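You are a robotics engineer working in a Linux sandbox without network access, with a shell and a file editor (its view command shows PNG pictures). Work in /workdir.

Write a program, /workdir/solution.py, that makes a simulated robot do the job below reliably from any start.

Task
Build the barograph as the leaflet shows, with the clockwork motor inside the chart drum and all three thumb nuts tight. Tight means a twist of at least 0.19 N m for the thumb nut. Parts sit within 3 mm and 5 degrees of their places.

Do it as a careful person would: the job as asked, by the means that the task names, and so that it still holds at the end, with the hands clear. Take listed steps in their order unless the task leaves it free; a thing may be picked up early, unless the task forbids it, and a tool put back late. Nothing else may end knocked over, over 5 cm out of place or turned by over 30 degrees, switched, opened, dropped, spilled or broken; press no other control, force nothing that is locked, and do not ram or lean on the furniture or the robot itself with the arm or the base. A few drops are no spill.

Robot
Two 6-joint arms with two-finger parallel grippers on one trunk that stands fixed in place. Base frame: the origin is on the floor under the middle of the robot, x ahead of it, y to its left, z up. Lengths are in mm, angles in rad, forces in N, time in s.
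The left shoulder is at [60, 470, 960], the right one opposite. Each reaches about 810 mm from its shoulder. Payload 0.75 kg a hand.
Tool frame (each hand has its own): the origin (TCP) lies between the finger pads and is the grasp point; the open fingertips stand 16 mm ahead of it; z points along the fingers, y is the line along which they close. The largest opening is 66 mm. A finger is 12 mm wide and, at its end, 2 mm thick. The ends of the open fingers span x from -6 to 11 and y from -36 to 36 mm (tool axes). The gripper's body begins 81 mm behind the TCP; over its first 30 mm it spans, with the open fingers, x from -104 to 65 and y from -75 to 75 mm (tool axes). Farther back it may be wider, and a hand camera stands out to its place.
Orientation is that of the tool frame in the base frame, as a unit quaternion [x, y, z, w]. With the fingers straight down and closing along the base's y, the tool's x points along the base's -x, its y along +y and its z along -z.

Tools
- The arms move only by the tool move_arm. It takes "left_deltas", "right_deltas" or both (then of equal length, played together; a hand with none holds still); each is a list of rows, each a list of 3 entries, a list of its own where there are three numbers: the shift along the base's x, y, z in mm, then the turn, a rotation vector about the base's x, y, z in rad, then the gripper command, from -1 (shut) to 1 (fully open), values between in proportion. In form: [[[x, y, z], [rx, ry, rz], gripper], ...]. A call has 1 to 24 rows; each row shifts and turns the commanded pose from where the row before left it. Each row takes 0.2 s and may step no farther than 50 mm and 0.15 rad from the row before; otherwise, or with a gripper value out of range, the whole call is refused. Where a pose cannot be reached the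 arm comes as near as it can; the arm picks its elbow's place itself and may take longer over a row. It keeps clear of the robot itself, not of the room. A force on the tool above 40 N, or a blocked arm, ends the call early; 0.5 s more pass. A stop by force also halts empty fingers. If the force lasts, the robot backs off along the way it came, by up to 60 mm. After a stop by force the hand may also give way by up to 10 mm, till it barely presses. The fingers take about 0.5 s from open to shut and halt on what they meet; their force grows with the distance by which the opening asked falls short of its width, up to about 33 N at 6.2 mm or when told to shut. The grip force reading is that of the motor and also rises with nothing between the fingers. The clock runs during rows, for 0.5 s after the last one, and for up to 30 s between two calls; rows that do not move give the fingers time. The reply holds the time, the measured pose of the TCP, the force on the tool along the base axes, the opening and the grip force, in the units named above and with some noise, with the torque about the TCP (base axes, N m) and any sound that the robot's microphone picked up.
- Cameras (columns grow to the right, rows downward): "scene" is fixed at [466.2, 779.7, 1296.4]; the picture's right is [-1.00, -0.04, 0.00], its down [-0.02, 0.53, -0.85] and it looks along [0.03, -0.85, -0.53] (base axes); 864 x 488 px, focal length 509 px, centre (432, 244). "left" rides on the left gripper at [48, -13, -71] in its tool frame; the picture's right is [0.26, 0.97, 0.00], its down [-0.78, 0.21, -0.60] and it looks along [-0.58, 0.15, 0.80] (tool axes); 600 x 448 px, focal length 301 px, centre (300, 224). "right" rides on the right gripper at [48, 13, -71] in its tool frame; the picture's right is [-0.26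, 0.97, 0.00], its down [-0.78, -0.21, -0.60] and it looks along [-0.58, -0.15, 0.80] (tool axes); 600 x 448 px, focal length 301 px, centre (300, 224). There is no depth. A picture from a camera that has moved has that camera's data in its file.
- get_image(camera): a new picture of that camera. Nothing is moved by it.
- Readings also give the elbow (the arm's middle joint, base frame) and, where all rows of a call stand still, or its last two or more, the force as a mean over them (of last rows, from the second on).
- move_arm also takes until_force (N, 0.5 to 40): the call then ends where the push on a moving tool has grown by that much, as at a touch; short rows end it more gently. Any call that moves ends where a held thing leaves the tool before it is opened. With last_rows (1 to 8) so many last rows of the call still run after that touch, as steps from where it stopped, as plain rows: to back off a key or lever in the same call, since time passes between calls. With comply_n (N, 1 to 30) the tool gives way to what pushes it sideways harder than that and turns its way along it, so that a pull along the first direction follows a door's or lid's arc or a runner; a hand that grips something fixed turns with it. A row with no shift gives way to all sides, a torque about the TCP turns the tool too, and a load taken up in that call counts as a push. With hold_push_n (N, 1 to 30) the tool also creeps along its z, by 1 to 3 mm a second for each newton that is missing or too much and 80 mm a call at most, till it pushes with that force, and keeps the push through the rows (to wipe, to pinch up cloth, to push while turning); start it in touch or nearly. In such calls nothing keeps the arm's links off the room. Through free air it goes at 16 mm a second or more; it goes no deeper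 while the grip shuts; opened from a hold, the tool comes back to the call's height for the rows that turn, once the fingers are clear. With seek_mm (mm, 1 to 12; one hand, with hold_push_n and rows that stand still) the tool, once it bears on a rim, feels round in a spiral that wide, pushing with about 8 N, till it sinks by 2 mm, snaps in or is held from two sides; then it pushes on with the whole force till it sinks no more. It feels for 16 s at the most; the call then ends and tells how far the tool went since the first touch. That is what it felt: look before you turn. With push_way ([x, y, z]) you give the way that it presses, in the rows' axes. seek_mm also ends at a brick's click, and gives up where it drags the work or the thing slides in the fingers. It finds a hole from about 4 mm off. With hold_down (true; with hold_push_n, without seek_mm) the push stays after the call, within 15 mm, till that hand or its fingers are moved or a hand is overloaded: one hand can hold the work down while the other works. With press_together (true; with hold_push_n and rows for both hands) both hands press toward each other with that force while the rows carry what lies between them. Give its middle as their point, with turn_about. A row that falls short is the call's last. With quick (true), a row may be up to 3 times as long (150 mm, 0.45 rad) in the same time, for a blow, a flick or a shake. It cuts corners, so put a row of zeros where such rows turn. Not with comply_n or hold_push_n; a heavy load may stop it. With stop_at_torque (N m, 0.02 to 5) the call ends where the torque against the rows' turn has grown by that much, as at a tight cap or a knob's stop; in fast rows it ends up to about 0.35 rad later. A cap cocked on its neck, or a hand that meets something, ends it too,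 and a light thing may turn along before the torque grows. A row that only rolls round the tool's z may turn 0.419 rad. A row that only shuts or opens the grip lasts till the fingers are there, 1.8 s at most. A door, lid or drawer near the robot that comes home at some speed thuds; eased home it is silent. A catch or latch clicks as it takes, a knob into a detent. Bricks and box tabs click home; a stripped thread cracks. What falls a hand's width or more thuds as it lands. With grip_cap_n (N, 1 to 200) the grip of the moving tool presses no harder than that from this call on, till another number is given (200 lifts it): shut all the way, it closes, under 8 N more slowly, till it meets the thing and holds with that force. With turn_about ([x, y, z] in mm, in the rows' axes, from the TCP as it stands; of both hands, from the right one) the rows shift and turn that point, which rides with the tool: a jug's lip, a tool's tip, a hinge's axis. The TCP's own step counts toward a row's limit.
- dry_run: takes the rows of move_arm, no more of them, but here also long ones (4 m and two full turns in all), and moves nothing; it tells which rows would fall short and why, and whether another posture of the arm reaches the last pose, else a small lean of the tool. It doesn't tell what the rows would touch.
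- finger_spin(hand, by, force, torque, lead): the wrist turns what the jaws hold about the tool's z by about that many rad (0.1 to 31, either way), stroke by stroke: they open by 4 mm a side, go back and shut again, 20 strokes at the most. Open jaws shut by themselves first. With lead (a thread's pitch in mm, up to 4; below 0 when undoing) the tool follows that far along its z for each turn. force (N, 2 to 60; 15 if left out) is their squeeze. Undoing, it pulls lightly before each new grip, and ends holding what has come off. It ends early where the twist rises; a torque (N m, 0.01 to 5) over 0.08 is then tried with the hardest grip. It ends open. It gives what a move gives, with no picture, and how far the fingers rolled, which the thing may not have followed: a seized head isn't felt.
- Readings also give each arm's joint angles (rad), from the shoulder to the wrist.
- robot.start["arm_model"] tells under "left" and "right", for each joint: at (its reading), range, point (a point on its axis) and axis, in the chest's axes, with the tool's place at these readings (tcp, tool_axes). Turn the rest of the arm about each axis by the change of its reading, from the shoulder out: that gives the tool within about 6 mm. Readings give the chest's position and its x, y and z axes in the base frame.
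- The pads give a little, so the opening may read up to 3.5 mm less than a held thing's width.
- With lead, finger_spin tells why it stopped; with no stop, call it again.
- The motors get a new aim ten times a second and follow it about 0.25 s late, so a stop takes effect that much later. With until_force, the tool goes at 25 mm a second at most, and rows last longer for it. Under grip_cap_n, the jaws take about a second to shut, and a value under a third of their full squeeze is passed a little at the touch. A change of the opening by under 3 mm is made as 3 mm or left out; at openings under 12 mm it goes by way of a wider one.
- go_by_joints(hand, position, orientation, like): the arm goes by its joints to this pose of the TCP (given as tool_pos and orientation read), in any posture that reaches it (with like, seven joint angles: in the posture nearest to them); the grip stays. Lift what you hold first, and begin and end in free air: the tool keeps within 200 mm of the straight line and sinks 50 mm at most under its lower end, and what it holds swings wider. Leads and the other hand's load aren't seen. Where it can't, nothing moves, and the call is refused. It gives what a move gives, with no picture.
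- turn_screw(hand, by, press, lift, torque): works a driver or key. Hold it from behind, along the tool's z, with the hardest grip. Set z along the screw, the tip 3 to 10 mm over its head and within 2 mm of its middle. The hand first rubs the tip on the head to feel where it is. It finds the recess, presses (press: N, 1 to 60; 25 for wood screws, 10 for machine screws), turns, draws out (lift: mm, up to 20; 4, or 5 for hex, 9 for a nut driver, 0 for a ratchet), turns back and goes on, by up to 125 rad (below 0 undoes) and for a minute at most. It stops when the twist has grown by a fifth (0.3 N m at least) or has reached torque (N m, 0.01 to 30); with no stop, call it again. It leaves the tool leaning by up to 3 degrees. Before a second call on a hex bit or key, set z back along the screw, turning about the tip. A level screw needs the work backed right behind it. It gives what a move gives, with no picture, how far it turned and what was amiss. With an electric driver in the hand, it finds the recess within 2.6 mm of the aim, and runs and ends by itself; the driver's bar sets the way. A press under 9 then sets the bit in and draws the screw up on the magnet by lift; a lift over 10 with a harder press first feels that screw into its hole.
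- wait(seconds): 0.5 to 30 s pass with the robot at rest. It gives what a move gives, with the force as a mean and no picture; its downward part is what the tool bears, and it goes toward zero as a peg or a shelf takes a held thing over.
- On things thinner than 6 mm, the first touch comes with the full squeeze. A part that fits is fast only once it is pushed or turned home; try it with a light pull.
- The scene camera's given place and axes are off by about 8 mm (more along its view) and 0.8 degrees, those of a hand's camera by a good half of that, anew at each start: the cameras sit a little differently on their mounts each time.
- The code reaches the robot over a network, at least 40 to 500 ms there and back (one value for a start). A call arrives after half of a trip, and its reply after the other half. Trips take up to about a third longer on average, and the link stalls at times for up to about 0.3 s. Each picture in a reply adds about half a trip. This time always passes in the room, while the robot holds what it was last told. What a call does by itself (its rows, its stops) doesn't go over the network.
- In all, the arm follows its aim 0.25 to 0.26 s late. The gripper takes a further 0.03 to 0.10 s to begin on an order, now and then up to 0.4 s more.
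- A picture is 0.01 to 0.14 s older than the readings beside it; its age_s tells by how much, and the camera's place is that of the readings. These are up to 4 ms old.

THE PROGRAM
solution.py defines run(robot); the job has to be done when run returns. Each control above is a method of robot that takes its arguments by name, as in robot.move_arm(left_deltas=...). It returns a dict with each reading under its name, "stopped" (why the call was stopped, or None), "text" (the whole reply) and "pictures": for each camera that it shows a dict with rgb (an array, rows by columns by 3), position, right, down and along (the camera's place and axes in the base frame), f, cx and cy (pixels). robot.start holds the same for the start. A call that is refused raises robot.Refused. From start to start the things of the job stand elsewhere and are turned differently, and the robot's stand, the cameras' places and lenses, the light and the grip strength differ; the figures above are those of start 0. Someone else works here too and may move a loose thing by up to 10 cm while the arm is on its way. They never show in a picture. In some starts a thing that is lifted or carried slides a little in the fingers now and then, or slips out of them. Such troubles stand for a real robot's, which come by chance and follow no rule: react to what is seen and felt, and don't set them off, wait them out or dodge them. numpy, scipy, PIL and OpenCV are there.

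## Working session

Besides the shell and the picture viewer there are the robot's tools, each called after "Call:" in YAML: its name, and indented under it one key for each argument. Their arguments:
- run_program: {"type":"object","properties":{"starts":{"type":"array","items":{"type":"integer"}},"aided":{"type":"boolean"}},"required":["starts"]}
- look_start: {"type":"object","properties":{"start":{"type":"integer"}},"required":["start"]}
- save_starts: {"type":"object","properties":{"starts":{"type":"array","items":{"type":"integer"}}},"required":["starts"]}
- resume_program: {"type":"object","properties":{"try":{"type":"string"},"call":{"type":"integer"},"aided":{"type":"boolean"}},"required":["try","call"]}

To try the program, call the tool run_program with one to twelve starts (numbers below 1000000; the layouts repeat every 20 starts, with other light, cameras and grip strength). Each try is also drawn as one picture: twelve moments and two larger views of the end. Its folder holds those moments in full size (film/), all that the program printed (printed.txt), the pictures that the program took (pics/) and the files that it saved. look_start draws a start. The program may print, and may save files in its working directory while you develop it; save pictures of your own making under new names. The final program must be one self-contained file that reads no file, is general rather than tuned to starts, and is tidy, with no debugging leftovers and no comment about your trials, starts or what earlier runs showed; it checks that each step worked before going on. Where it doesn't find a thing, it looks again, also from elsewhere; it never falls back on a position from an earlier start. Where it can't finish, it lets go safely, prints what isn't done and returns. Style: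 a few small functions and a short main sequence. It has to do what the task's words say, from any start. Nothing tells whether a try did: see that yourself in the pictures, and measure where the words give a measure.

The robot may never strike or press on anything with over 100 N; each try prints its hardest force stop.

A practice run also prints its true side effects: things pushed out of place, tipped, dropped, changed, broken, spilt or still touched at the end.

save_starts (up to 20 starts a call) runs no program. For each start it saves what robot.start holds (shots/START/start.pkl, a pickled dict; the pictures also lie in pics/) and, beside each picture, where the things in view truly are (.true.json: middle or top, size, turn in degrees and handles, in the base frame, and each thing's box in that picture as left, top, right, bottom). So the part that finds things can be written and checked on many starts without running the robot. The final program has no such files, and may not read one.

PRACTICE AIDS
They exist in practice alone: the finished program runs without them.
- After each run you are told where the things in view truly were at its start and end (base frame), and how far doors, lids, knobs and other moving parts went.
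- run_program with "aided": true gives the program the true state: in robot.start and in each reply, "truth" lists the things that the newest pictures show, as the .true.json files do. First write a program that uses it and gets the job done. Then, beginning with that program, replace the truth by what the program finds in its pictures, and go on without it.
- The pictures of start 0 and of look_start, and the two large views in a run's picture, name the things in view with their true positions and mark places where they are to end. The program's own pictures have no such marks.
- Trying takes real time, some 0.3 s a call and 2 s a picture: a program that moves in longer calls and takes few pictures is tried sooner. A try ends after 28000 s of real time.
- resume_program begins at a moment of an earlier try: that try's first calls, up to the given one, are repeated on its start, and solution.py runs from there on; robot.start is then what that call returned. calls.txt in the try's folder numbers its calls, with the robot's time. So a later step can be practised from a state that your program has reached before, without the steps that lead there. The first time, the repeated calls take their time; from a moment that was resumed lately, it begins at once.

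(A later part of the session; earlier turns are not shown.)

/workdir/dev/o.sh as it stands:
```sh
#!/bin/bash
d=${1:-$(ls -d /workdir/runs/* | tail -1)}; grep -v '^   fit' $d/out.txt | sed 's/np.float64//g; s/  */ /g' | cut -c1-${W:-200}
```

Call:
run_program:
  starts: [1,2,4,5,7,8,11,13]
  aided: true

```text
start 1: the program ran to its end; ended at 1239 s after 782 calls; force stops 0; side effects: none; picture: runs/028_start1/film.png
truly, at the start (base frame, mm): aneroid capsule middle [476.0, 276.0, 754.0], turned -94.0 degrees; aneroid capsule middle [482.0, 346.0, 754.0], turned -94.0 degrees; aneroid capsule middle [551.0, 270.0, 754.0], turned -94.0 degrees; aneroid capsule middle [556.0, 340.0, 754.0], turned -94.0 degrees; aneroid capsule middle [562.0, 410.0, 754.0], turned -94.0 degrees; brass pillar middle [665.0, -284.0, 794.0], turned -99.0 degrees; brass pillar middle [655.0, -344.0, 794.0], turned -99.0 degrees; cross beam middle [516.0, -326.0, 760.0], turned -99.0 degrees; clockwork motor middle [656.0, 262.0, 772.0], turned -94.0 degrees; chart drum middle [664.0, 372.0, 796.0], turned -94.0 degrees; pen arm middle [580.0, -352.0, 770.0], turned -99.0 degrees; ink bottle middle [441.0, -384.0, 771.0], turned -99.0 degrees; thumb nut middle [462.0, -251.0, 755.0], turned -99.0 degrees; thumb nut middle [453.0, -310.0, 755.0], turned -99.0 degrees; thumb nut middle [487.0, 419.0, 755.0], turned -94.0 degrees; barograph plinth middle [592.0, 0.0, 812.0], turned -90.0 degrees
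truly, at the end (base frame, mm): aneroid capsule middle [495.0, -33.0, 796.0], turned 127.0 degrees; aneroid capsule middle [494.0, -32.0, 832.0], turned -116.0 degrees; aneroid capsule middle [495.0, -33.0, 808.0], turned -117.0 degrees; aneroid capsule middle [495.0, -32.0, 820.0], turned 141.0 degrees; aneroid capsule middle [495.0, -33.0, 784.0], turned -132.0 degrees; brass pillar middle [508.0, 23.0, 816.0], turned -63.0 degrees; brass pillar middle [481.0, -89.0, 816.0], turned -81.0 degrees; cross beam middle [495.0, -32.0, 866.0], turned -104.0 degrees; clockwork motor middle [657.0, 263.0, 772.0], turned -95.0 degrees; chart drum middle [665.0, 372.0, 796.0], turned -94.0 degrees; pen arm middle [576.0, -353.0, 770.0], turned -99.0 degrees; ink bottle middle [495.0, -138.0, 793.0], turned -69.0 degrees; thumb nut middle [495.0, -33.0, 845.0], turned -71.0 degrees; thumb nut middle [481.0, -89.0, 883.0], turned -137.0 degrees; thumb nut middle [489.0, 420.0, 755.0], turned -94.0 degrees; barograph plinth middle [481.0, -4.0, 812.0], turned -103.0 degrees

start 2: the program ran to its end; ended at 1384 s after 798 calls; force stops 1, the hardest at 46 N; side effects: bg parts is still touched; picture: runs/028_start2/film.png
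truly, at the start (base frame, mm): aneroid capsule middle [438.0, 230.0, 754.0], turned -101.0 degrees; aneroid capsule middle [451.0, 299.0, 754.0], turned -101.0 degrees; aneroid capsule middle [512.0, 216.0, 754.0], turned -101.0 degrees; aneroid capsule middle [525.0, 285.0, 754.0], turned -101.0 degrees; aneroid capsule middle [538.0, 354.0, 754.0], turned -101.0 degrees; brass pillar middle [627.0, -304.0, 794.0], turned -94.0 degrees; brass pillar middle [623.0, -364.0, 794.0], turned -94.0 degrees; cross beam middle [483.0, -359.0, 760.0], turned -94.0 degrees; clockwork motor middle [615.0, 197.0, 772.0], turned -101.0 degrees; chart drum middle [635.0, 305.0, 796.0], turned -101.0 degrees; pen arm middle [549.0, -379.0, 770.0], turned -94.0 degrees; ink bottle middle [414.0, -425.0, 771.0], turned -94.0 degrees; thumb nut middle [423.0, -290.0, 755.0], turned -94.0 degrees; thumb nut middle [419.0, -350.0, 755.0], turned -94.0 degrees; thumb nut middle [464.0, 371.0, 755.0], turned -101.0 degrees; barograph drum board middle [543.0, 277.0, 752.0], turned -101.0 degrees
truly, at the end (base frame, mm): aneroid capsule middle [444.0, -75.0, 796.0], turned 147.0 degrees; aneroid capsule middle [448.0, 300.0, 754.0], turned -102.0 degrees; aneroid capsule middle [444.0, -75.0, 808.0], turned -99.0 degrees; aneroid capsule middle [444.0, -75.0, 820.0], turned 161.0 degrees; aneroid capsule middle [444.0, -75.0, 784.0], turned -119.0 degrees; brass pillar middle [444.0, -17.0, 816.0], turned -61.0 degrees; brass pillar middle [443.0, -134.0, 816.0], turned -61.0 degrees; clockwork motor middle [615.0, 197.0, 772.0], turned -101.0 degrees; chart drum middle [635.0, 305.0, 796.0], turned -101.0 degrees; pen arm middle [547.0, -379.0, 770.0], turned -94.0 degrees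; thumb nut middle [423.0, -320.0, 755.0], turned 32.0 degrees; thumb nut middle [464.0, 371.0, 755.0], turned -101.0 degrees; barograph pen board middle [515.0, -372.0, 757.0], turned -94.0 degrees; barograph plinth middle [424.0, -50.0, 812.0], turned -91.0 degrees; barograph drum board middle [543.0, 277.0, 752.0], turned -101.0 degrees

start 4: the program ran to its end; ended at 2567 s after 1662 calls; force stops 0; side effects: none; picture: runs/028_start4/film.png
truly, at the start (base frame, mm): aneroid capsule middle [454.0, 205.0, 754.0], turned -90.0 degrees; aneroid capsule middle [454.0, 275.0, 754.0], turned -90.0 degrees; aneroid capsule middle [529.0, 205.0, 754.0], turned -90.0 degrees; aneroid capsule middle [529.0, 275.0, 754.0], turned -90.0 degrees; aneroid capsule middle [529.0, 345.0, 754.0], turned -90.0 degrees; brass pillar middle [631.0, -309.0, 794.0], turned -91.0 degrees; brass pillar middle [630.0, -369.0, 794.0], turned -91.0 degrees; cross beam middle [489.0, -371.0, 760.0], turned -91.0 degrees; clockwork motor middle [634.0, 205.0, 772.0], turned -90.0 degrees; chart drum middle [634.0, 315.0, 796.0], turned -90.0 degrees; pen arm middle [556.0, -387.0, 770.0], turned -91.0 degrees; ink bottle middle [423.0, -440.0, 771.0], turned -91.0 degrees; thumb nut middle [426.0, -305.0, 755.0], turned -91.0 degrees; thumb nut middle [425.0, -365.0, 755.0], turned -91.0 degrees; thumb nut middle [454.0, 348.0, 755.0], turned -90.0 degrees; barograph plinth middle [542.0, -50.0, 812.0], turned -90.0 degrees
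truly, at the end (base frame, mm): aneroid capsule middle [556.0, -75.0, 832.0], turned -76.0 degrees; aneroid capsule middle [556.0, -75.0, 796.0], turned -70.0 degrees; aneroid capsule middle [556.0, -74.0, 820.0], turned -162.0 degrees; aneroid capsule middle [556.0, -74.0, 808.0], turned -72.0 degrees; aneroid capsule middle [556.0, -75.0, 784.0], turned -72.0 degrees; brass pillar middle [556.0, -17.0, 816.0], turned -58.0 degrees; brass pillar middle [555.0, -132.0, 816.0], turned -48.0 degrees; cross beam middle [555.0, -75.0, 866.0], turned -91.0 degrees; chart drum middle [540.0, 53.0, 821.0], turned -111.0 degrees; pen arm middle [493.0, -68.0, 810.0], turned -91.0 degrees; thumb nut middle [556.0, -74.0, 845.0], turned -67.0 degrees; thumb nut middle [557.0, -16.0, 877.0], turned 179.0 degrees; barograph pen board middle [520.0, -382.0, 757.0], turned -91.0 degrees; barograph drum board middle [546.0, 273.0, 752.0], turned -90.0 degrees

start 5: the program ran to its end; ended at 2220 s after 1296 calls; force stops 0; side effects: none; picture: runs/028_start5/film.png
truly, at the start (base frame, mm): aneroid capsule middle [446.0, 192.0, 754.0], turned -85.0 degrees; aneroid capsule middle [440.0, 262.0, 754.0], turned -85.0 degrees; aneroid capsule middle [521.0, 199.0, 754.0], turned -85.0 degrees; aneroid capsule middle [515.0, 269.0, 754.0], turned -85.0 degrees; aneroid capsule middle [509.0, 339.0, 754.0], turned -85.0 degrees; brass pillar middle [621.0, -304.0, 794.0], turned -95.0 degrees; brass pillar middle [616.0, -364.0, 794.0], turned -95.0 degrees; cross beam middle [476.0, -358.0, 760.0], turned -95.0 degrees; clockwork motor middle [626.0, 208.0, 772.0], turned -85.0 degrees; chart drum middle [616.0, 318.0, 796.0], turned -85.0 degrees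; pen arm middle [541.0, -378.0, 770.0], turned -95.0 degrees; ink bottle middle [405.0, -422.0, 771.0], turned -95.0 degrees; thumb nut middle [416.0, -288.0, 755.0], turned -95.0 degrees; thumb nut middle [411.0, -347.0, 755.0], turned -95.0 degrees; thumb nut middle [434.0, 335.0, 755.0], turned -85.0 degrees; barograph plinth middle [542.0, -50.0, 812.0], turned -90.0 degrees
truly, at the end (base frame, mm): aneroid capsule middle [434.0, -86.0, 796.0], turned -75.0 degrees; aneroid capsule middle [434.0, -85.0, 832.0], turned -78.0 degrees; aneroid capsule middle [434.0, -86.0, 808.0], turned -85.0 degrees; aneroid capsule middle [435.0, -86.0, 820.0], turned -178.0 degrees; aneroid capsule middle [434.0, -86.0, 784.0], turned -67.0 degrees; brass pillar middle [437.0, -27.0, 816.0], turned -62.0 degrees; brass pillar middle [433.0, -144.0, 816.0], turned -94.0 degrees; cross beam middle [435.0, -85.0, 866.0], turned -92.0 degrees; clockwork motor middle [634.0, 205.0, 772.0], turned -84.0 degrees; chart drum middle [622.0, 315.0, 796.0], turned -84.0 degrees; pen arm middle [538.0, -379.0, 770.0], turned -95.0 degrees; ink bottle middle [456.0, -189.0, 793.0], turned -53.0 degrees; thumb nut middle [434.0, -86.0, 845.0], turned -75.0 degrees; thumb nut middle [433.0, -144.0, 877.0], turned -87.0 degrees; thumb nut middle [436.0, -28.0, 883.0], turned 157.0 degrees; barograph pen board middle [506.0, -371.0, 757.0], turned -95.0 degrees

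start 7: the program ran to its end; ended at 2481 s after 1524 calls; force stops 0; side effects: none; picture: runs/028_start7/film.png
truly, at the start (base frame, mm): aneroid capsule middle [436.0, 158.0, 754.0], turned -82.0 degrees; aneroid capsule middle [426.0, 227.0, 754.0], turned -82.0 degrees; aneroid capsule middle [510.0, 169.0, 754.0], turned -82.0 degrees; aneroid capsule middle [500.0, 238.0, 754.0], turned -82.0 degrees; aneroid capsule middle [490.0, 307.0, 754.0], turned -82.0 degrees; brass pillar middle [627.0, -357.0, 794.0], turned -92.0 degrees; brass pillar middle [625.0, -417.0, 794.0], turned -92.0 degrees; cross beam middle [485.0, -418.0, 760.0], turned -92.0 degrees; clockwork motor middle [614.0, 184.0, 772.0], turned -82.0 degrees; chart drum middle [598.0, 292.0, 796.0], turned -82.0 degrees; pen arm middle [551.0, -435.0, 770.0], turned -92.0 degrees; ink bottle middle [418.0, -486.0, 771.0], turned -92.0 degrees; thumb nut middle [422.0, -351.0, 755.0], turned -92.0 degrees; thumb nut middle [420.0, -411.0, 755.0], turned -92.0 degrees; thumb nut middle [416.0, 300.0, 755.0], turned -82.0 degrees; barograph plinth middle [542.0, -100.0, 812.0], turned -90.0 degrees
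truly, at the end (base frame, mm): aneroid capsule middle [555.0, -125.0, 796.0], turned -83.0 degrees; aneroid capsule middle [555.0, -125.0, 832.0], turned -57.0 degrees; aneroid capsule middle [555.0, -125.0, 808.0], turned 139.0 degrees; aneroid capsule middle [555.0, -125.0, 820.0], turned 173.0 degrees; aneroid capsule middle [555.0, -125.0, 784.0], turned -62.0 degrees; brass pillar middle [554.0, -184.0, 816.0], turned -62.0 degrees; brass pillar middle [556.0, -68.0, 816.0], turned -61.0 degrees; cross beam middle [555.0, -126.0, 866.0], turned -91.0 degrees; chart drum middle [541.0, 3.0, 821.0], turned -132.0 degrees; pen arm middle [492.0, -119.0, 810.0], turned -91.0 degrees; ink bottle middle [578.0, -229.0, 793.0], turned -47.0 degrees; thumb nut middle [554.0, -183.0, 877.0], turned -78.0 degrees; thumb nut middle [555.0, -125.0, 845.0], turned -62.0 degrees; thumb nut middle [556.0, -67.0, 877.0], turned -68.0 degrees; barograph pen board middle [515.0, -429.0, 757.0], turned -92.0 degrees; barograph drum board middle [517.0, 237.0, 752.0], turned -82.0 degrees

start 8: the program ran to its end; ended at 2433 s after 1506 calls; force stops 3, the hardest at 40 N; side effects: bg nut2 is still touched; bg beam is still touched; picture: runs/028_start8/film.png
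truly, at the start (base frame, mm): aneroid capsule middle [450.0, 226.0, 754.0], turned -92.0 degrees; aneroid capsule middle [453.0, 296.0, 754.0], turned -92.0 degrees; aneroid capsule middle [525.0, 223.0, 754.0], turned -92.0 degrees; aneroid capsule middle [528.0, 293.0, 754.0], turned -92.0 degrees; aneroid capsule middle [531.0, 363.0, 754.0], turned -92.0 degrees; brass pillar middle [593.0, -290.0, 794.0], turned -80.0 degrees; brass pillar middle [604.0, -349.0, 794.0], turned -80.0 degrees; cross beam middle [466.0, -377.0, 760.0], turned -80.0 degrees; clockwork motor middle [630.0, 219.0, 772.0], turned -92.0 degrees; chart drum middle [635.0, 329.0, 796.0], turned -92.0 degrees; pen arm middle [535.0, -381.0, 770.0], turned -80.0 degrees; ink bottle middle [414.0, -457.0, 771.0], turned -80.0 degrees; thumb nut middle [391.0, -324.0, 755.0], turned -80.0 degrees; thumb nut middle [401.0, -383.0, 755.0], turned -80.0 degrees; thumb nut middle [456.0, 369.0, 755.0], turned -92.0 degrees; barograph drum board middle [548.0, 287.0, 752.0], turned -92.0 degrees
truly, at the end (base frame, mm): aneroid capsule middle [417.0, -85.0, 796.0], turned -132.0 degrees; aneroid capsule middle [417.0, -84.0, 832.0], turned -86.0 degrees; aneroid capsule middle [417.0, -84.0, 808.0], turned -128.0 degrees; aneroid capsule middle [417.0, -84.0, 820.0], turned -114.0 degrees; aneroid capsule middle [417.0, -84.0, 784.0], turned 0.0 degrees; brass pillar middle [422.0, -142.0, 816.0], turned -57.0 degrees; brass pillar middle [412.0, -26.0, 816.0], turned -47.0 degrees; cross beam middle [417.0, -85.0, 866.0], turned -85.0 degrees; clockwork motor middle [628.0, 221.0, 772.0], turned -92.0 degrees; chart drum middle [632.0, 331.0, 796.0], turned -92.0 degrees; pen arm middle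 [533.0, -381.0, 770.0], turned -80.0 degrees; ink bottle middle [452.0, -184.0, 793.0], turned -37.0 degrees; thumb nut middle [422.0, -142.0, 877.0], turned -58.0 degrees; thumb nut middle [417.0, -84.0, 845.0], turned -51.0 degrees; thumb nut middle [412.0, -27.0, 882.0], turned 8.0 degrees; barograph plinth middle [395.0, -61.0, 812.0], turned -85.0 degrees

start 11: the program ran to its end; ended at 2204 s after 1047 calls; force stops 0; side effects: none; picture: runs/028_start11/film.png
truly, at the start (base frame, mm): aneroid capsule middle [443.0, 157.0, 754.0], turned -85.0 degrees; aneroid capsule middle [436.0, 227.0, 754.0], turned -85.0 degrees; aneroid capsule middle [518.0, 164.0, 754.0], turned -85.0 degrees; aneroid capsule middle [511.0, 234.0, 754.0], turned -85.0 degrees; aneroid capsule middle [505.0, 303.0, 754.0], turned -85.0 degrees; brass pillar middle [608.0, -377.0, 794.0], turned -93.0 degrees; brass pillar middle [604.0, -437.0, 794.0], turned -93.0 degrees; cross beam middle [464.0, -435.0, 760.0], turned -93.0 degrees; clockwork motor middle [622.0, 174.0, 772.0], turned -85.0 degrees; chart drum middle [612.0, 283.0, 796.0], turned -85.0 degrees; pen arm middle [530.0, -453.0, 770.0], turned -93.0 degrees; ink bottle middle [396.0, -501.0, 771.0], turned -93.0 degrees; thumb nut middle [403.0, -366.0, 755.0], turned -93.0 degrees; thumb nut middle [400.0, -426.0, 755.0], turned -93.0 degrees; thumb nut middle [430.0, 299.0, 755.0], turned -85.0 degrees; barograph drum board middle [532.0, 231.0, 752.0], turned -85.0 degrees
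truly, at the end (base frame, mm): aneroid capsule middle [435.0, -127.0, 808.0], turned 169.0 degrees; aneroid capsule middle [435.0, -127.0, 796.0], turned -92.0 degrees; aneroid capsule middle [435.0, -127.0, 820.0], turned -94.0 degrees; aneroid capsule middle [379.0, -80.0, 776.0], turned 172.0 degrees; aneroid capsule middle [435.0, -128.0, 784.0], turned -82.0 degrees; brass pillar middle [438.0, -70.0, 816.0], turned -68.0 degrees; brass pillar middle [431.0, -185.0, 816.0], turned -79.0 degrees; cross beam middle [437.0, -129.0, 878.0], turned -95.0 degrees; clockwork motor middle [622.0, 174.0, 772.0], turned -85.0 degrees; chart drum middle [612.0, 283.0, 796.0], turned -85.0 degrees; pen arm middle [529.0, -454.0, 770.0], turned -93.0 degrees; ink bottle middle [453.0, -232.0, 793.0], turned 53.0 degrees; thumb nut middle [401.0, -367.0, 755.0], turned -93.0 degrees; thumb nut middle [435.0, -128.0, 845.0], turned -58.0 degrees; thumb nut middle [430.0, 299.0, 755.0], turned -85.0 degrees; barograph plinth middle [416.0, -101.0, 812.0], turned -94.0 degrees

start 13: the program ran to its end; ended at 2169 s after 1361 calls; force stops 0; side effects: none; picture: runs/028_start13/film.png
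truly, at the start (base frame, mm): aneroid capsule middle [427.0, 203.0, 754.0], turned -93.0 degrees; aneroid capsule middle [431.0, 272.0, 754.0], turned -93.0 degrees; aneroid capsule middle [502.0, 198.0, 754.0], turned -93.0 degrees; aneroid capsule middle [506.0, 268.0, 754.0], turned -93.0 degrees; aneroid capsule middle [510.0, 338.0, 754.0], turned -93.0 degrees; brass pillar middle [611.0, -306.0, 794.0], turned -83.0 degrees; brass pillar middle [619.0, -366.0, 794.0], turned -83.0 degrees; cross beam middle [480.0, -387.0, 760.0], turned -83.0 degrees; clockwork motor middle [607.0, 192.0, 772.0], turned -93.0 degrees; chart drum middle [613.0, 302.0, 796.0], turned -93.0 degrees; pen arm middle [549.0, -394.0, 770.0], turned -83.0 degrees; ink bottle middle [424.0, -464.0, 771.0], turned -83.0 degrees; thumb nut middle [408.0, -330.0, 755.0], turned -83.0 degrees; thumb nut middle [415.0, -390.0, 755.0], turned -83.0 degrees; thumb nut middle [435.0, 345.0, 755.0], turned -93.0 degrees; barograph plinth middle [542.0, -50.0, 812.0], turned -90.0 degrees
truly, at the end (base frame, mm): aneroid capsule middle [555.0, -73.0, 820.0], turned -39.0 degrees; aneroid capsule middle [555.0, -73.0, 832.0], turned -35.0 degrees; aneroid capsule middle [555.0, -73.0, 796.0], turned 166.0 degrees; aneroid capsule middle [556.0, -73.0, 808.0], turned -161.0 degrees; aneroid capsule middle [555.0, -73.0, 784.0], turned -74.0 degrees; brass pillar middle [557.0, -15.0, 816.0], turned -49.0 degrees; brass pillar middle [554.0, -131.0, 816.0], turned -31.0 degrees; cross beam middle [555.0, -73.0, 866.0], turned -92.0 degrees; chart drum middle [542.0, 55.0, 821.0], turned -116.0 degrees; pen arm middle [492.0, -66.0, 810.0], turned -91.0 degrees; thumb nut middle [555.0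, -73.0, 845.0], turned -68.0 degrees; thumb nut middle [554.0, -131.0, 877.0], turned -72.0 degrees; thumb nut middle [556.0, -15.0, 877.0], turned 163.0 degrees; barograph pen board middle [517.0, -393.0, 757.0], turned -83.0 degrees; barograph drum board middle [523.0, 263.0, 752.0], turned -93.0 degrees
```

```bash
cd /workdir; for s in 1 2 4 5 7 8 11 13; do echo "=== $s"; W=170 dev/o.sh runs/028_start$s | grep '^!!\|^Trouble\|^real\|BUILT\|Error\|STOPPED\|TEXT' | cut -c1-170; done
```

```text
=== 1
 STOPPED 710 stopped in row 11 (right hand): the arm was blocked; the commanded pose is now the measured one
 TEXT 710 stops so far: 1
 TEXT 710 stopped in row 11 (right hand): the arm was blocked; the commanded pose is now the measured one
!! TROUBLE tighten stopped in row 11 (right hand): the arm was blocked; the commanded pose is now the measured one pic 181 fit 800 ['left call 711 t 577 at [330.44 399.63
Trouble: stopped in row 11 (right hand): the arm was blocked; the commanded pose is now the measured one
!! TROUBLE tighten the nut is not seen in its place pic 190 fit 830 ['left call 748 t 577 at [330.44 399.63 999.47] F [ 6.7 -2.8 0.3] M [-0.08 -0.23 0.02] w 65.7 f 0.0', 
Trouble: the nut is not seen in its place
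!! TROUBLE tighten the nut is not seen in its place pic 199 fit 860 ['left call 782 t 577 at [330.44 399.63 999.47] F [ 6.7 -2.8 0.3] M [-0.08 -0.23 0.02] w 65.7 f 0.0', 
Trouble: the nut is not seen in its place
real 2458 s cpu 218 s calls 782 pics 199
=== 2
 STOPPED 323 stopped in row 7 (left hand): the held thing left the tool; the commanded pose is now the measured one
 TEXT 323 heard: thud
 TEXT 323 stopped in row 7 (left hand): the held thing left the tool; the commanded pose is now the measured one
!! TROUBLE fit stopped in row 7 (left hand): the held thing left the tool; the commanded pose is now the measured one pic 90 fit 349 ['left call 324 t 561 at [443.09 298.
Trouble: stopped in row 7 (left hand): the held thing left the tool; the commanded pose is now the measured one
 STOPPED 347 stopped in row 4 (right hand): the held thing left the tool; the commanded pose is now the measured one
 TEXT 347 stopped in row 4 (right hand): the held thing left the tool; the commanded pose is now the measured one
!! TROUBLE fit stopped in row 4 (right hand): the held thing left the tool; the commanded pose is now the measured one pic 94 fit 362 ['left call 348 t 568 at [329.44 399
Trouble: stopped in row 4 (right hand): the held thing left the tool; the commanded pose is now the measured one
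 STOPPED 679 stopped in row 6 (right hand): the held thing left the tool; the commanded pose is now the measured one
!! TROUBLE fit stopped in row 6 (right hand): the held thing left the tool; the commanded pose is now the measured one pic 163 fit 627 ['left call 680 t 659 at [331.95 39
Trouble: stopped in row 6 (right hand): the held thing left the tool; the commanded pose is now the measured one
!! TROUBLE fit the beam is not seen in its place pic 193 fit 720 ['left call 776 t 1215 at [334.35 397.71 993.42] F [ 8.7 -2.9 0.3] M [-0.13 -0.2 -0.02] w 65.7 f 0.1', 'r
Trouble: the beam is not seen in its place
 STOPPED 797 stopped in row 4 (right hand): the force on the tool passed its limit at 46 N (the readings are from after the stop); the commanded pose is now the measured 
 TEXT 797 stops so far: 1, the hardest at 46 N
 TEXT 797 stopped in row 4 (right hand): the force on the tool passed its limit at 46 N (the readings are from after the stop); the commanded pose is now the measured one
!! TROUBLE fit stopped in row 4 (right hand): the force on the tool passed its limit at 46 N (the readings are from after the stop); the commanded pose is now the measure
 if TROUBLES[0] > TROUBLES[1]: raise RuntimeError(t)
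RuntimeError: stopped in row 4 (right hand): the force on the tool passed its limit at 46 N (the readings are from after the stop); the commanded pose is now the measured
real 2543 s cpu 287 s calls 798 pics 199
=== 4
!! TROUBLE fit the capsule is not where it was pic 87 fit 342 ['left call 293 t 478 at [534.95 195.54 808.58] F [ 0.6 -3. 3.6] M [0.12 0.08 0.19] w 66.0 f 0.1', 'right ca
Trouble: the capsule is not where it was
!! TROUBLE fit the capsule is not where it was pic 101 fit 348 ['left call 344 t 583 at [440.46 50.22 830.4 ] F [ 1.9 -0.8 3. ] M [ 0.07 0.16 -0.21] w 66.0 f 0.1', 'right
Trouble: the capsule is not where it was
!! TROUBLE tighten the nut is not seen in its place pic 275 fit 1153 ['left call 1082 t 1702 at [329.45 398.33 999.68] F [ 6.9 -2.7 2.9] M [ 0.05 -0.08 -0.03] w 65.8 f 0.
Trouble: the nut is not seen in its place
 STOPPED 1508 stopped in row 4 (left hand): the held thing left the tool; the commanded pose is now the measured one
 TEXT 1508 stopped in row 4 (left hand): the held thing left the tool; the commanded pose is now the measured one
!! TROUBLE fit stopped in row 4 (left hand): the held thing left the tool; the commanded pose is now the measured one pic 333 fit 1437 ['left call 1509 t 2310 at [639.65 
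Trouble: stopped in row 4 (left hand): the held thing left the tool; the commanded pose is now the measured one
BUILT
real 5896 s cpu 485 s calls 1662 pics 382
=== 5
!! TROUBLE tighten the nut is not seen in its place pic 233 fit 1103 ['left call 829 t 680 at [329.29 399.26 999.54] F [ 7.1 -3.5 1.4] M [ 0.01 -0.13 0.02] w 66.1 f 0.0',
Trouble: the nut is not seen in its place
!! TROUBLE tighten the nut is not seen in its place pic 242 fit 1133 ['left call 861 t 680 at [329.29 399.26 999.54] F [ 7.1 -3.5 1.4] M [ 0.01 -0.13 0.02] w 66.1 f 0.0',
Trouble: the nut is not seen in its place
 STOPPED 1140 stopped in row 5 (left hand): the held thing left the tool; the commanded pose is now the measured one
 TEXT 1140 stopped in row 5 (left hand): the held thing left the tool; the commanded pose is now the measured one
!! TROUBLE fit stopped in row 5 (left hand): the held thing left the tool; the commanded pose is now the measured one pic 258 fit 1182 ['left call 1141 t 1900 at [431.27 
Trouble: stopped in row 5 (left hand): the held thing left the tool; the commanded pose is now the measured one
!! TROUBLE fit the nut is not seen in its place pic 289 fit 1275 ['left call 1242 t 2098 at [397.58 70.36 988.58] F [-3.8 1.3 0.4] M [0.08 0.03 0. ] w 65.8 f 0.0', 'right
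Trouble: the nut is not seen in its place
!! TROUBLE fit the nut is not where it was pic 306 fit 1293 ['left call 1296 t 2161 at [330.3 398.88 999.53] F [ 7.2 -3.4 2.1] M [-0.15 -0.17 0. ] w 65.8 f 0.0', 'right c
 if TROUBLES[0] > TROUBLES[1]: raise RuntimeError(t)
RuntimeError: the nut is not where it was
real 4480 s cpu 363 s calls 1296 pics 306
=== 7
!! TROUBLE fit the pen does not go on pic 355 fit 1741 ['left call 1377 t 2075 at [330.1 399.45 998.87] F [ 8.2 -3.6 0.6] M [-0.02 -0.26 -0.02] w 65.6 f 0.0', 'right call
Trouble: the pen does not go on
BUILT
real 5404 s cpu 491 s calls 1524 pics 406
=== 8
!! TROUBLE fit the beam does not go on pic 245 fit 1206 ['left call 818 t 706 at [329.27 398.78 998.97] F [ 7.6 -3.4 0.4] M [-0.1 -0.2 -0.04] w 65.9 f 0.1', 'right call 8
Trouble: the beam does not go on
!! TROUBLE fit the beam is not seen in the hand pic 312 fit 1518 ['left call 988 t 1368 at [329.46 400.46 997.88] F [ 6.3 -2.8 -0.1] M [-0.12 -0.18 -0.03] w 65.9 f 0.1', 
Trouble: the beam is not seen in the hand
!! TROUBLE fit the beam is not seen in the hand pic 348 fit 1644 ['left call 1097 t 1647 at [330.29 400.49 998.4 ] F [ 7.3 -2.8 -0.5] M [-0.12 -0.21 -0.01] w 65.9 f 0.0',
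Trouble: the beam is not seen in the hand
 STOPPED 1493 stopped in row 3 (right hand): the force on the tool passed its limit at 40 N (the readings are from after the stop); the commanded pose is now the measured
 TEXT 1493 stops so far: 1, the hardest at 40 N
 TEXT 1493 stopped in row 3 (right hand): the force on the tool passed its limit at 40 N (the readings are from after the stop); the commanded pose is now the measured on
!! TROUBLE tighten stopped in row 3 (right hand): the force on the tool passed its limit at 40 N (the readings are from after the stop); the commanded pose is now the mea
Trouble: stopped in row 3 (right hand): the force on the tool passed its limit at 40 N (the readings are from after the stop); the commanded pose is now the measured one
 STOPPED 1499 stopped in row 3 (right hand): the force on the tool passed its limit at 40 N (the readings are from after the stop); the commanded pose is now the measured
Trouble: stopped in row 3 (right hand): the force on the tool passed its limit at 40 N (the readings are from after the stop); the commanded pose is now the measured one
 STOPPED 1505 stopped in row 2 (right hand): the force on the tool passed its limit at 40 N (the readings are from after the stop); the commanded pose is now the measured
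Trouble: stopped in row 2 (right hand): the force on the tool passed its limit at 40 N (the readings are from after the stop); the commanded pose is now the measured one
real 4932 s cpu 540 s calls 1506 pics 438
=== 11
!! TROUBLE fit the capsule does not go on pic 175 fit 859 ['left call 494 t 1015 at [ 443.91 -120.51 892.1 ] F [-2.2 1.9 -6.1] M [-0.18 -0.14 0.12] w 50.5 f 32.6', 'right
Trouble: the capsule does not go on
!! TROUBLE fit the beam is not seen in its place pic 277 fit 1385 ['left call 894 t 1042 at [330.44 400.83 999.25] F [ 0.7 -1.2 -5.5] M [-0.13 -0.16 0.01] w 64.4 f 0.1', 
Trouble: the beam is not seen in its place
!! TROUBLE fit no beam is found within reach pic 293 fit 1400 ['left call 945 t 1906 at [330.97 400.04 999. ] F [ 8.5 -2.5 0.4] M [-0.06 -0.24 -0.03] w 64.4 f 0.0', 'righ
Trouble: no beam is found within reach
!! TROUBLE fit no beam is found within reach pic 309 fit 1415 ['left call 996 t 2038 at [330.61 399.6 999.56] F [ 8.2 -3.3 2.2] M [-0.15 -0.25 -0.05] w 64.4 f 0.1', 'righ
Trouble: no beam is found within reach
!! TROUBLE fit no beam is found within reach pic 325 fit 1430 ['left call 1047 t 2172 at [330.24 399.77 998.86] F [ 8.6 -2.6 0.8] M [-0.07 -0.25 -0.08] w 64.4 f 0.0', 'ri
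 if TROUBLES[0] > TROUBLES[1]: raise RuntimeError(t)
RuntimeError: no beam is found within reach
real 3737 s cpu 437 s calls 1047 pics 325
=== 13
!! TROUBLE fit the capsule is not where it was pic 115 fit 502 ['left call 365 t 581 at [431.28 271.53 808.19] F [ 2.3 -1.1 3.6] M [-0.05 0.16 -0.14] w 65.5 f 0.1', 'righ
Trouble: the capsule is not where it was
BUILT
real 4967 s cpu 397 s calls 1361 pics 327
```

```bash
cd /workdir; W=230 dev/o.sh runs/028_start2 | grep -v '^ m \|^ stroke\|^-- real\|CHECKP' | cut -c1-230 | sed -n '18,200p'
```

```text
 pen (array([ 540.2, -464.2, 752.8]), (-4.7), array([ -9., -85.]))
plinth [420.09 -49.9 740.75] -0.42697979101501393 goal [413.59 -49.78 740. ] [([424.0, -50.0, 812.0], -91.0, 0)]
== bottle (45, -128) right cost 4.4 lean 12 h -45 98 call 115
 picked right call 126 t 242 at [ 409.96 -426.97 813.43] F [-1.1 -0.7 -6.3] M [ 0.04 -0.21 0.07] w 22.5 f 29.1 held [ 8.36 0. 31.96] from [ 410.62 -424.55 746.97]
 sits True [0.61, 0.61, 0.53] [ 0.02 0.1 0.39 -0.04 0.09 -0. ] ('[ 0.2 0.8 53. ] yaw 48.0 tilt 0;', ([424.0, -50.0, 812.0], -91.0))
== capsule (20, -25) left cost 8.8 lean 40 h -60 -75 call 153
 picked left call 165 t 310 at [530.26 356.43 799.9 ] F [ 9.4 -0.4 -7.1] M [ 0.14 -0.16 0.19] w 49.9 f 28.9 held [ 9.68 0. 17.3 ] from [533.56 354.14 748.39]
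 sits True [0.58, 0.58, 0.62] [-0.59 0.33 0.74 -0.27 -0.22 -0. ] ('[-0.6 0.3 44. ] yaw -119.0 tilt 0;', ([424.0, -50.0, 812.0], -91.0))
== capsule (20, -25) left cost 8.9 lean 40 h 38 -75 call 193
 picked left call 204 t 375 at [431.93 227.64 801.31] F [ 5.2 -7.6 -6.6] M [-0.23 -0.04 -0.17] w 49.6 f 29.1 held [10.46 0. 17.85] from [434.32 229.85 748.04]
 sits True [0.57, 0.57, 0.55] [-0.39 -0.06 0.79 -0.11 -0.13 0. ] ('[-0.6 0.3 56. ] yaw 147.0 tilt 0; [-0.6 0.3 44. ] yaw -119.0 tilt 0;', ([424.0, -50.0, 812.0], -91.0))
== capsule (20, -25) left cost 8.8 lean 40 h -75 -75 call 233
 picked left call 244 t 438 at [507.36 220.43 800.66] F [ 9.3 -3.9 -6.2] M [ 0.06 -0.2 0.18] w 50.5 f 28.9 held [10.22 0. 18.28] from [508.26 216.45 748.02]
 sits True [0.55, 0.55, 0.57] [-0.37 0.22 0.71 -0.18 -0.16 -0. ] ('[-0.6 0.3 56. ] yaw 147.0 tilt 0; [-0.6 0.3 68. ] yaw -99.0 tilt 0; [-0.6 0.3 44. ] yaw -119.0 tilt 0;', ([424.0, -50.0, 812.0], -91.0))
== capsule (20, -25) left cost 8.8 lean 40 h 22 -75 call 272
 picked left call 283 t 497 at [516.41 284.31 800.11] F [ 7.5 -6. -6.5] M [-0.16 -0.02 -0.2 ] w 50.9 f 28.8 held [ 9.73 0. 17.74] from [520.63 284.97 748.15]
 sits True [0.56, 0.56, 0.55] [-0.38 0.15 0.71 -0.19 -0.15 -0. ] ('[-0.5 -0.7 56. ] yaw 147.0 tilt 0; [-0.6 0.3 68. ] yaw -99.0 tilt 0; [-0.6 0.3 80. ] yaw 161.0 tilt 0; [-0.6 0.3 44. ] yaw -119.0 tilt 0;', ([424.0, -50.0, 812.0],
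== capsule (20, -25) left cost 15.5 lean 30 h 22 -75 call 311
 picked left call 322 t 558 at [444.42 298.92 800.89] F [-1.3 1.5 -6.2] M [-0.23 -0.04 -0.19] w 50.9 f 28.9 held [ 8.74 0. 18.68] from [446.96 298.7 748. ]
 STOPPED 323 stopped in row 7 (left hand): the held thing left the tool; the commanded pose is now the measured one
 TEXT 323 heard: thud
 TEXT 323 stopped in row 7 (left hand): the held thing left the tool; the commanded pose is now the measured one
!! TROUBLE fit stopped in row 7 (left hand): the held thing left the tool; the commanded pose is now the measured one pic 90 fit 349 ['left call 324 t 561 at [443.09 298.39 917.47] F [-1.5 0.4 -1.7] M [-0.04 -0.08 -0.06] w 0.0 f 1
Trouble: stopped in row 7 (left hand): the held thing left the tool; the commanded pose is now the measured one
 sits True [0.56, 0.56, 0.31] [-0.73 -0.2 -1.62 0.07 -0.08 -0. ] ('[-0.5 -0.7 56. ] yaw 147.0 tilt 0; [-0.6 0.3 68. ] yaw -99.0 tilt 0; [-0.6 0.3 80. ] yaw 161.0 tilt 0; [-0.6 0.3 44. ] yaw -119.0 tilt 0;', ([424.0, -50.0, 812.0],
== nut (20, -25) right cost 0.1 lean 0 h 15 45 call 335
 picked right call 346 t 597 at [ 418.58 -349.12 800.34] F [-0.9 -0.6 -6.9] M [ 0.07 -0.2 0.02] w 24.4 f 28.8 held [ 5.31 0. 19.54] from [ 415.61 -350.62 746.8 ]
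 STOPPED 347 stopped in row 4 (right hand): the held thing left the tool; the commanded pose is now the measured one
 TEXT 347 stopped in row 4 (right hand): the held thing left the tool; the commanded pose is now the measured one
!! TROUBLE fit stopped in row 4 (right hand): the held thing left the tool; the commanded pose is now the measured one pic 94 fit 362 ['left call 348 t 568 at [329.44 399.9 998.94] F [ 6. -2.2 -0.7] M [-0.03 -0.25 0. ] w 12.0 f 0.
Trouble: stopped in row 4 (right hand): the held thing left the tool; the commanded pose is now the measured one
 sits False [0.59, 0.59, 0.17] [ 0.36 -0.03 0.34 0.01 0.07 -0. ] ('', ([424.0, -50.0, 812.0], -91.0))
survey room 152.0 call 403
 drum (array([630.1, 306.1, 749.2]), (0.0), array([-5., 1.]))
 motor (array([611. , 198. , 748.6]), (0.0), array([-4., 1.]))
 beam (array([ 477.7, -360.9, 754.3]), (-3.2), array([-2., -1.]))
 pillar (array([ 618.5, -363.4, 746.3]), (0.0), array([-2., 1.]))
 pillar (array([ 622.5, -303.3, 746. ]), (0.0), array([-2., 1.]))
 nut (array([ 416.1, -292.1, 746.4]), (0.0), array([-3., -1.]))
 nut (array([459.7, 370.3, 748.2]), (0.0), array([-4., -1.]))
 nut (array([ 420. , -322. , 742.8]), (0.0), array([-3., -1.]))
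 pen (array([ 538.3, -465. , 751.9]), (-4.2), array([ -8., -86.]))
== nut (20, -25) right cost 1.2 lean 0 h 98 45 call 403
 picked right call 414 t 729 at [ 414.98 -287.54 799.53] F [-2.1 -0.6 -7.1] M [ 0.08 -0.16 -0.02] w 24.4 f 28.8 held [ 4.32 0. 19.01] from [ 416.86 -291.43 746.43]
 sits True [0.52, 0.52, 0.54] [ 0.21 0.09 -0.46 -0.07 0.06 0. ] ('[ -0.6 0.3 111. ] yaw -148.0 tilt 0;', ([424.0, -50.0, 812.0], -91.0))
 sits True [0.52, 0.52, 0.58] [-0.05 0.1 -0.74 -0.05 0.03 -0. ] ('[ 0.4 0.4 105. ] yaw -157.0 tilt 0;', ([424.0, -50.0, 812.0], -91.0))
== pillar (20, 33) right cost 3.2 lean 18 h 15 52 call 588
 picked right call 599 t 1032 at [ 619.82 -305.91 858.49] F [-2.8 -1.2 -6.4] M [ 0.12 -0.2 -0.04] w 16.3 f 29.1 held [25.03 0. 78.31] from [ 621.84 -304.28 745.53]
 sits True [0.51, 0.51, 0.62] [ 0.14 0.61 -0.33 0.13 -0.27 -0. ] ('[-0.6 0.3 76. ] yaw -61.0 tilt 0;', ([424.0, -50.0, 812.0], -91.0))
== pillar (20, -83) right cost 1.1 lean 2 h 7 52 call 630
 picked right call 641 t 1102 at [ 619.62 -364.55 861.45] F [-3.5 -1.4 -8.1] M [-0.01 -0.2 0. ] w 17.1 f 29.0 held [ 6.44 0. 82.43] from [ 617.24 -364.53 745.45]
 sits True [0.45, 0.45, 0.65] [-0.02 0.05 -0.68 0.16 -0.14 0. ] ('[ 0.5 -0.7 76. ] yaw -61.0 tilt 0;', ([424.0, -50.0, 812.0], -91.0))
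== beam (20, -25) right cost 2.0 lean 0 h 87 90 call 668
 STOPPED 679 stopped in row 6 (right hand): the held thing left the tool; the commanded pose is now the measured one
!! TROUBLE fit stopped in row 6 (right hand): the held thing left the tool; the commanded pose is now the measured one pic 163 fit 627 ['left call 680 t 659 at [331.95 399.01 995.99] F [ 8.8 -3.9 2.4] M [-0.11 -0.13 0. ] w 65.7 f 
Trouble: stopped in row 6 (right hand): the held thing left the tool; the commanded pose is now the measured one
survey room 152.0 call 727
 drum (array([630.1, 306. , 749.4]), (0.0), array([-5., 1.]))
 motor (array([610.3, 197.8, 749.4]), (0.0), array([-5., 1.]))
 beam (array([ 475.1, -361.2, 754.9]), (-3.4), array([-3., -1.]))
 nut (array([460.1, 370.7, 747.6]), (0.0), array([-4., -0.]))
 nut (array([ 419.1, -322.3, 742.9]), (0.0), array([-3., -1.]))
 pen (array([ 536.6, -465.1, 753.5]), (-4.5), array([ -8., -85.]))
== beam (20, -25) right cost 2.0 lean 0 h 87 90 call 727
 picked right call 738 t 1285 at [ 472.82 -358.79 800.67] F [-1.8 -0.3 -7. ] M [ 0.06 -0.21 -0.03] w 21.1 f 29.4 held [ 3.68 0. 12.46] from [ 475.35 -361.25 754.83]
 sits False [0.44, 0.44, 0.39] [ 1.16 0.06 2.68 -0.35 0.02 1.62] ('[ 1.4 0.4 130. ] yaw -90.0 tilt 4;', ([424.0, -50.0, 812.0], -91.0))
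!! TROUBLE fit the beam is not seen in its place pic 193 fit 720 ['left call 776 t 1215 at [334.35 397.71 993.42] F [ 8.7 -2.9 0.3] M [-0.13 -0.2 -0.02] w 65.7 f 0.1', 'right call 776 t 1343 at [ 410.81 -168.04 964.84] F [-8.7 -4.
Trouble: the beam is not seen in its place
 sits True [0.3, 0.47, 0.41] [ 1.59 -0.27 1.91 -0.44 0.03 1.58] ('[ 1.4 0.4 130. ] yaw -90.0 tilt 4;', ([424.0, -50.0, 812.0], -91.0))
== nut (20, -83) right cost 0.1 lean 0 h 22 45 call 789
 STOPPED 797 stopped in row 4 (right hand): the force on the tool passed its limit at 46 N (the readings are from after the stop); the commanded pose is now the measured one
 TEXT 797 stops so far: 1, the hardest at 46 N
 TEXT 797 stopped in row 4 (right hand): the force on the tool passed its limit at 46 N (the readings are from after the stop); the commanded pose is now the measured one
!! TROUBLE fit stopped in row 4 (right hand): the force on the tool passed its limit at 46 N (the readings are from after the stop); the commanded pose is now the measured one pic 199 fit 741 ['left call 798 t 1215 at [334.35 397.
Traceback (most recent call last):
 File "solution.py", line 1193, in g
 try: return f(b, *a)
 ~^^^^^^^
 File "solution.py", line 961, in fit
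 self.pick(self.use(arm), part, pick_heading, lean)
 ~~~~~~~~~^^^^^^^^^^^^^^^^^^^^^^^^^^^^^^^^^^^^^^^^^
 File "solution.py", line 1149, in g
 out = f(self, *a, **k)
 File "solution.py", line 884, in pick
 arm.shift(goal(up) - carry(arm.tool, [PAD])[0])
 ~~~~~~~~~^^^^^^^^^^^^^^^^^^^^^^^^^^^^^^^^^^^^^^
 File "solution.py", line 433, in shift
 self.follow([pose(about + t * by, t * turn) @ pose(-about) @ tool for t in np.arange(1, count + 1) / count])
 ~~~~~~~~~~~^^^^^^^^^^^^^^^^^^^^^^^^^^^^^^^^^^^^^^^^^^^^^^^^^^^^^^^^^^^^^^^^^^^^^^^^^^^^^^^^^^^^^^^^^^^^^^^^^
 File "solution.py", line 400, in follow
 drive({self: self.rows(path + path[-1:] * rest)})
 ~~~~~^^^^^^^^^^^^^^^^^^^^^^^^^^^^^^^^^^^^^^^^^^^^
 File "solution.py", line 1183, in drive
 try: _drive(rows)
 ~~~~~~^^^^^^
 File "solution.py", line 510, in drive
 raise Trouble(reply['stopped'])
<run_path>.Trouble: stopped in row 4 (right hand): the force on the tool passed its limit at 46 N (the readings are from after the stop); the commanded pose is now the measured one

During handling of the above exception, another exception occurred:

Traceback (most recent call last):
 File "solution.py", line 1207, in run
 try: main(Spy(robot))
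 ~~~~^^^^^^^^^^^^
 File "solution.py", line 1222, in main
 assemble(Bench(robot), MOVEMENT + RECORDER)
 ~~~~~~~~^^^^^^^^^^^^^^^^^^^^^^^^^^^^^^^^^^^
 File "solution.py", line 1083, in assemble
 bench.build(seats[0])
 ~~~~~~~~~~~^^^^^^^^^^
 File "solution.py", line 1149, in g
 out = f(self, *a, **k)
 File "solution.py", line 1149, in g
 out = f(self, *a, **k)
 File "solution.py", line 977, in build
 self.retry(7, self.fit, seat)
 ~~~~~~~~~~^^^^^^^^^^^^^^^^^^^
 File "solution.py", line 1004, in retry
 return step(target, attempt)
 File "solution.py", line 1197, in g
 if TROUBLES[0] > TROUBLES[1]: raise RuntimeError(t)
 ^^^^^^^^^^^^^^^^^^^^^
RuntimeError: stopped in row 4 (right hand): the force on the tool passed its limit at 46 N (the readings are from after the stop); the commanded pose is now the measured one
real 2543 s cpu 287 s calls 798 pics 199
```

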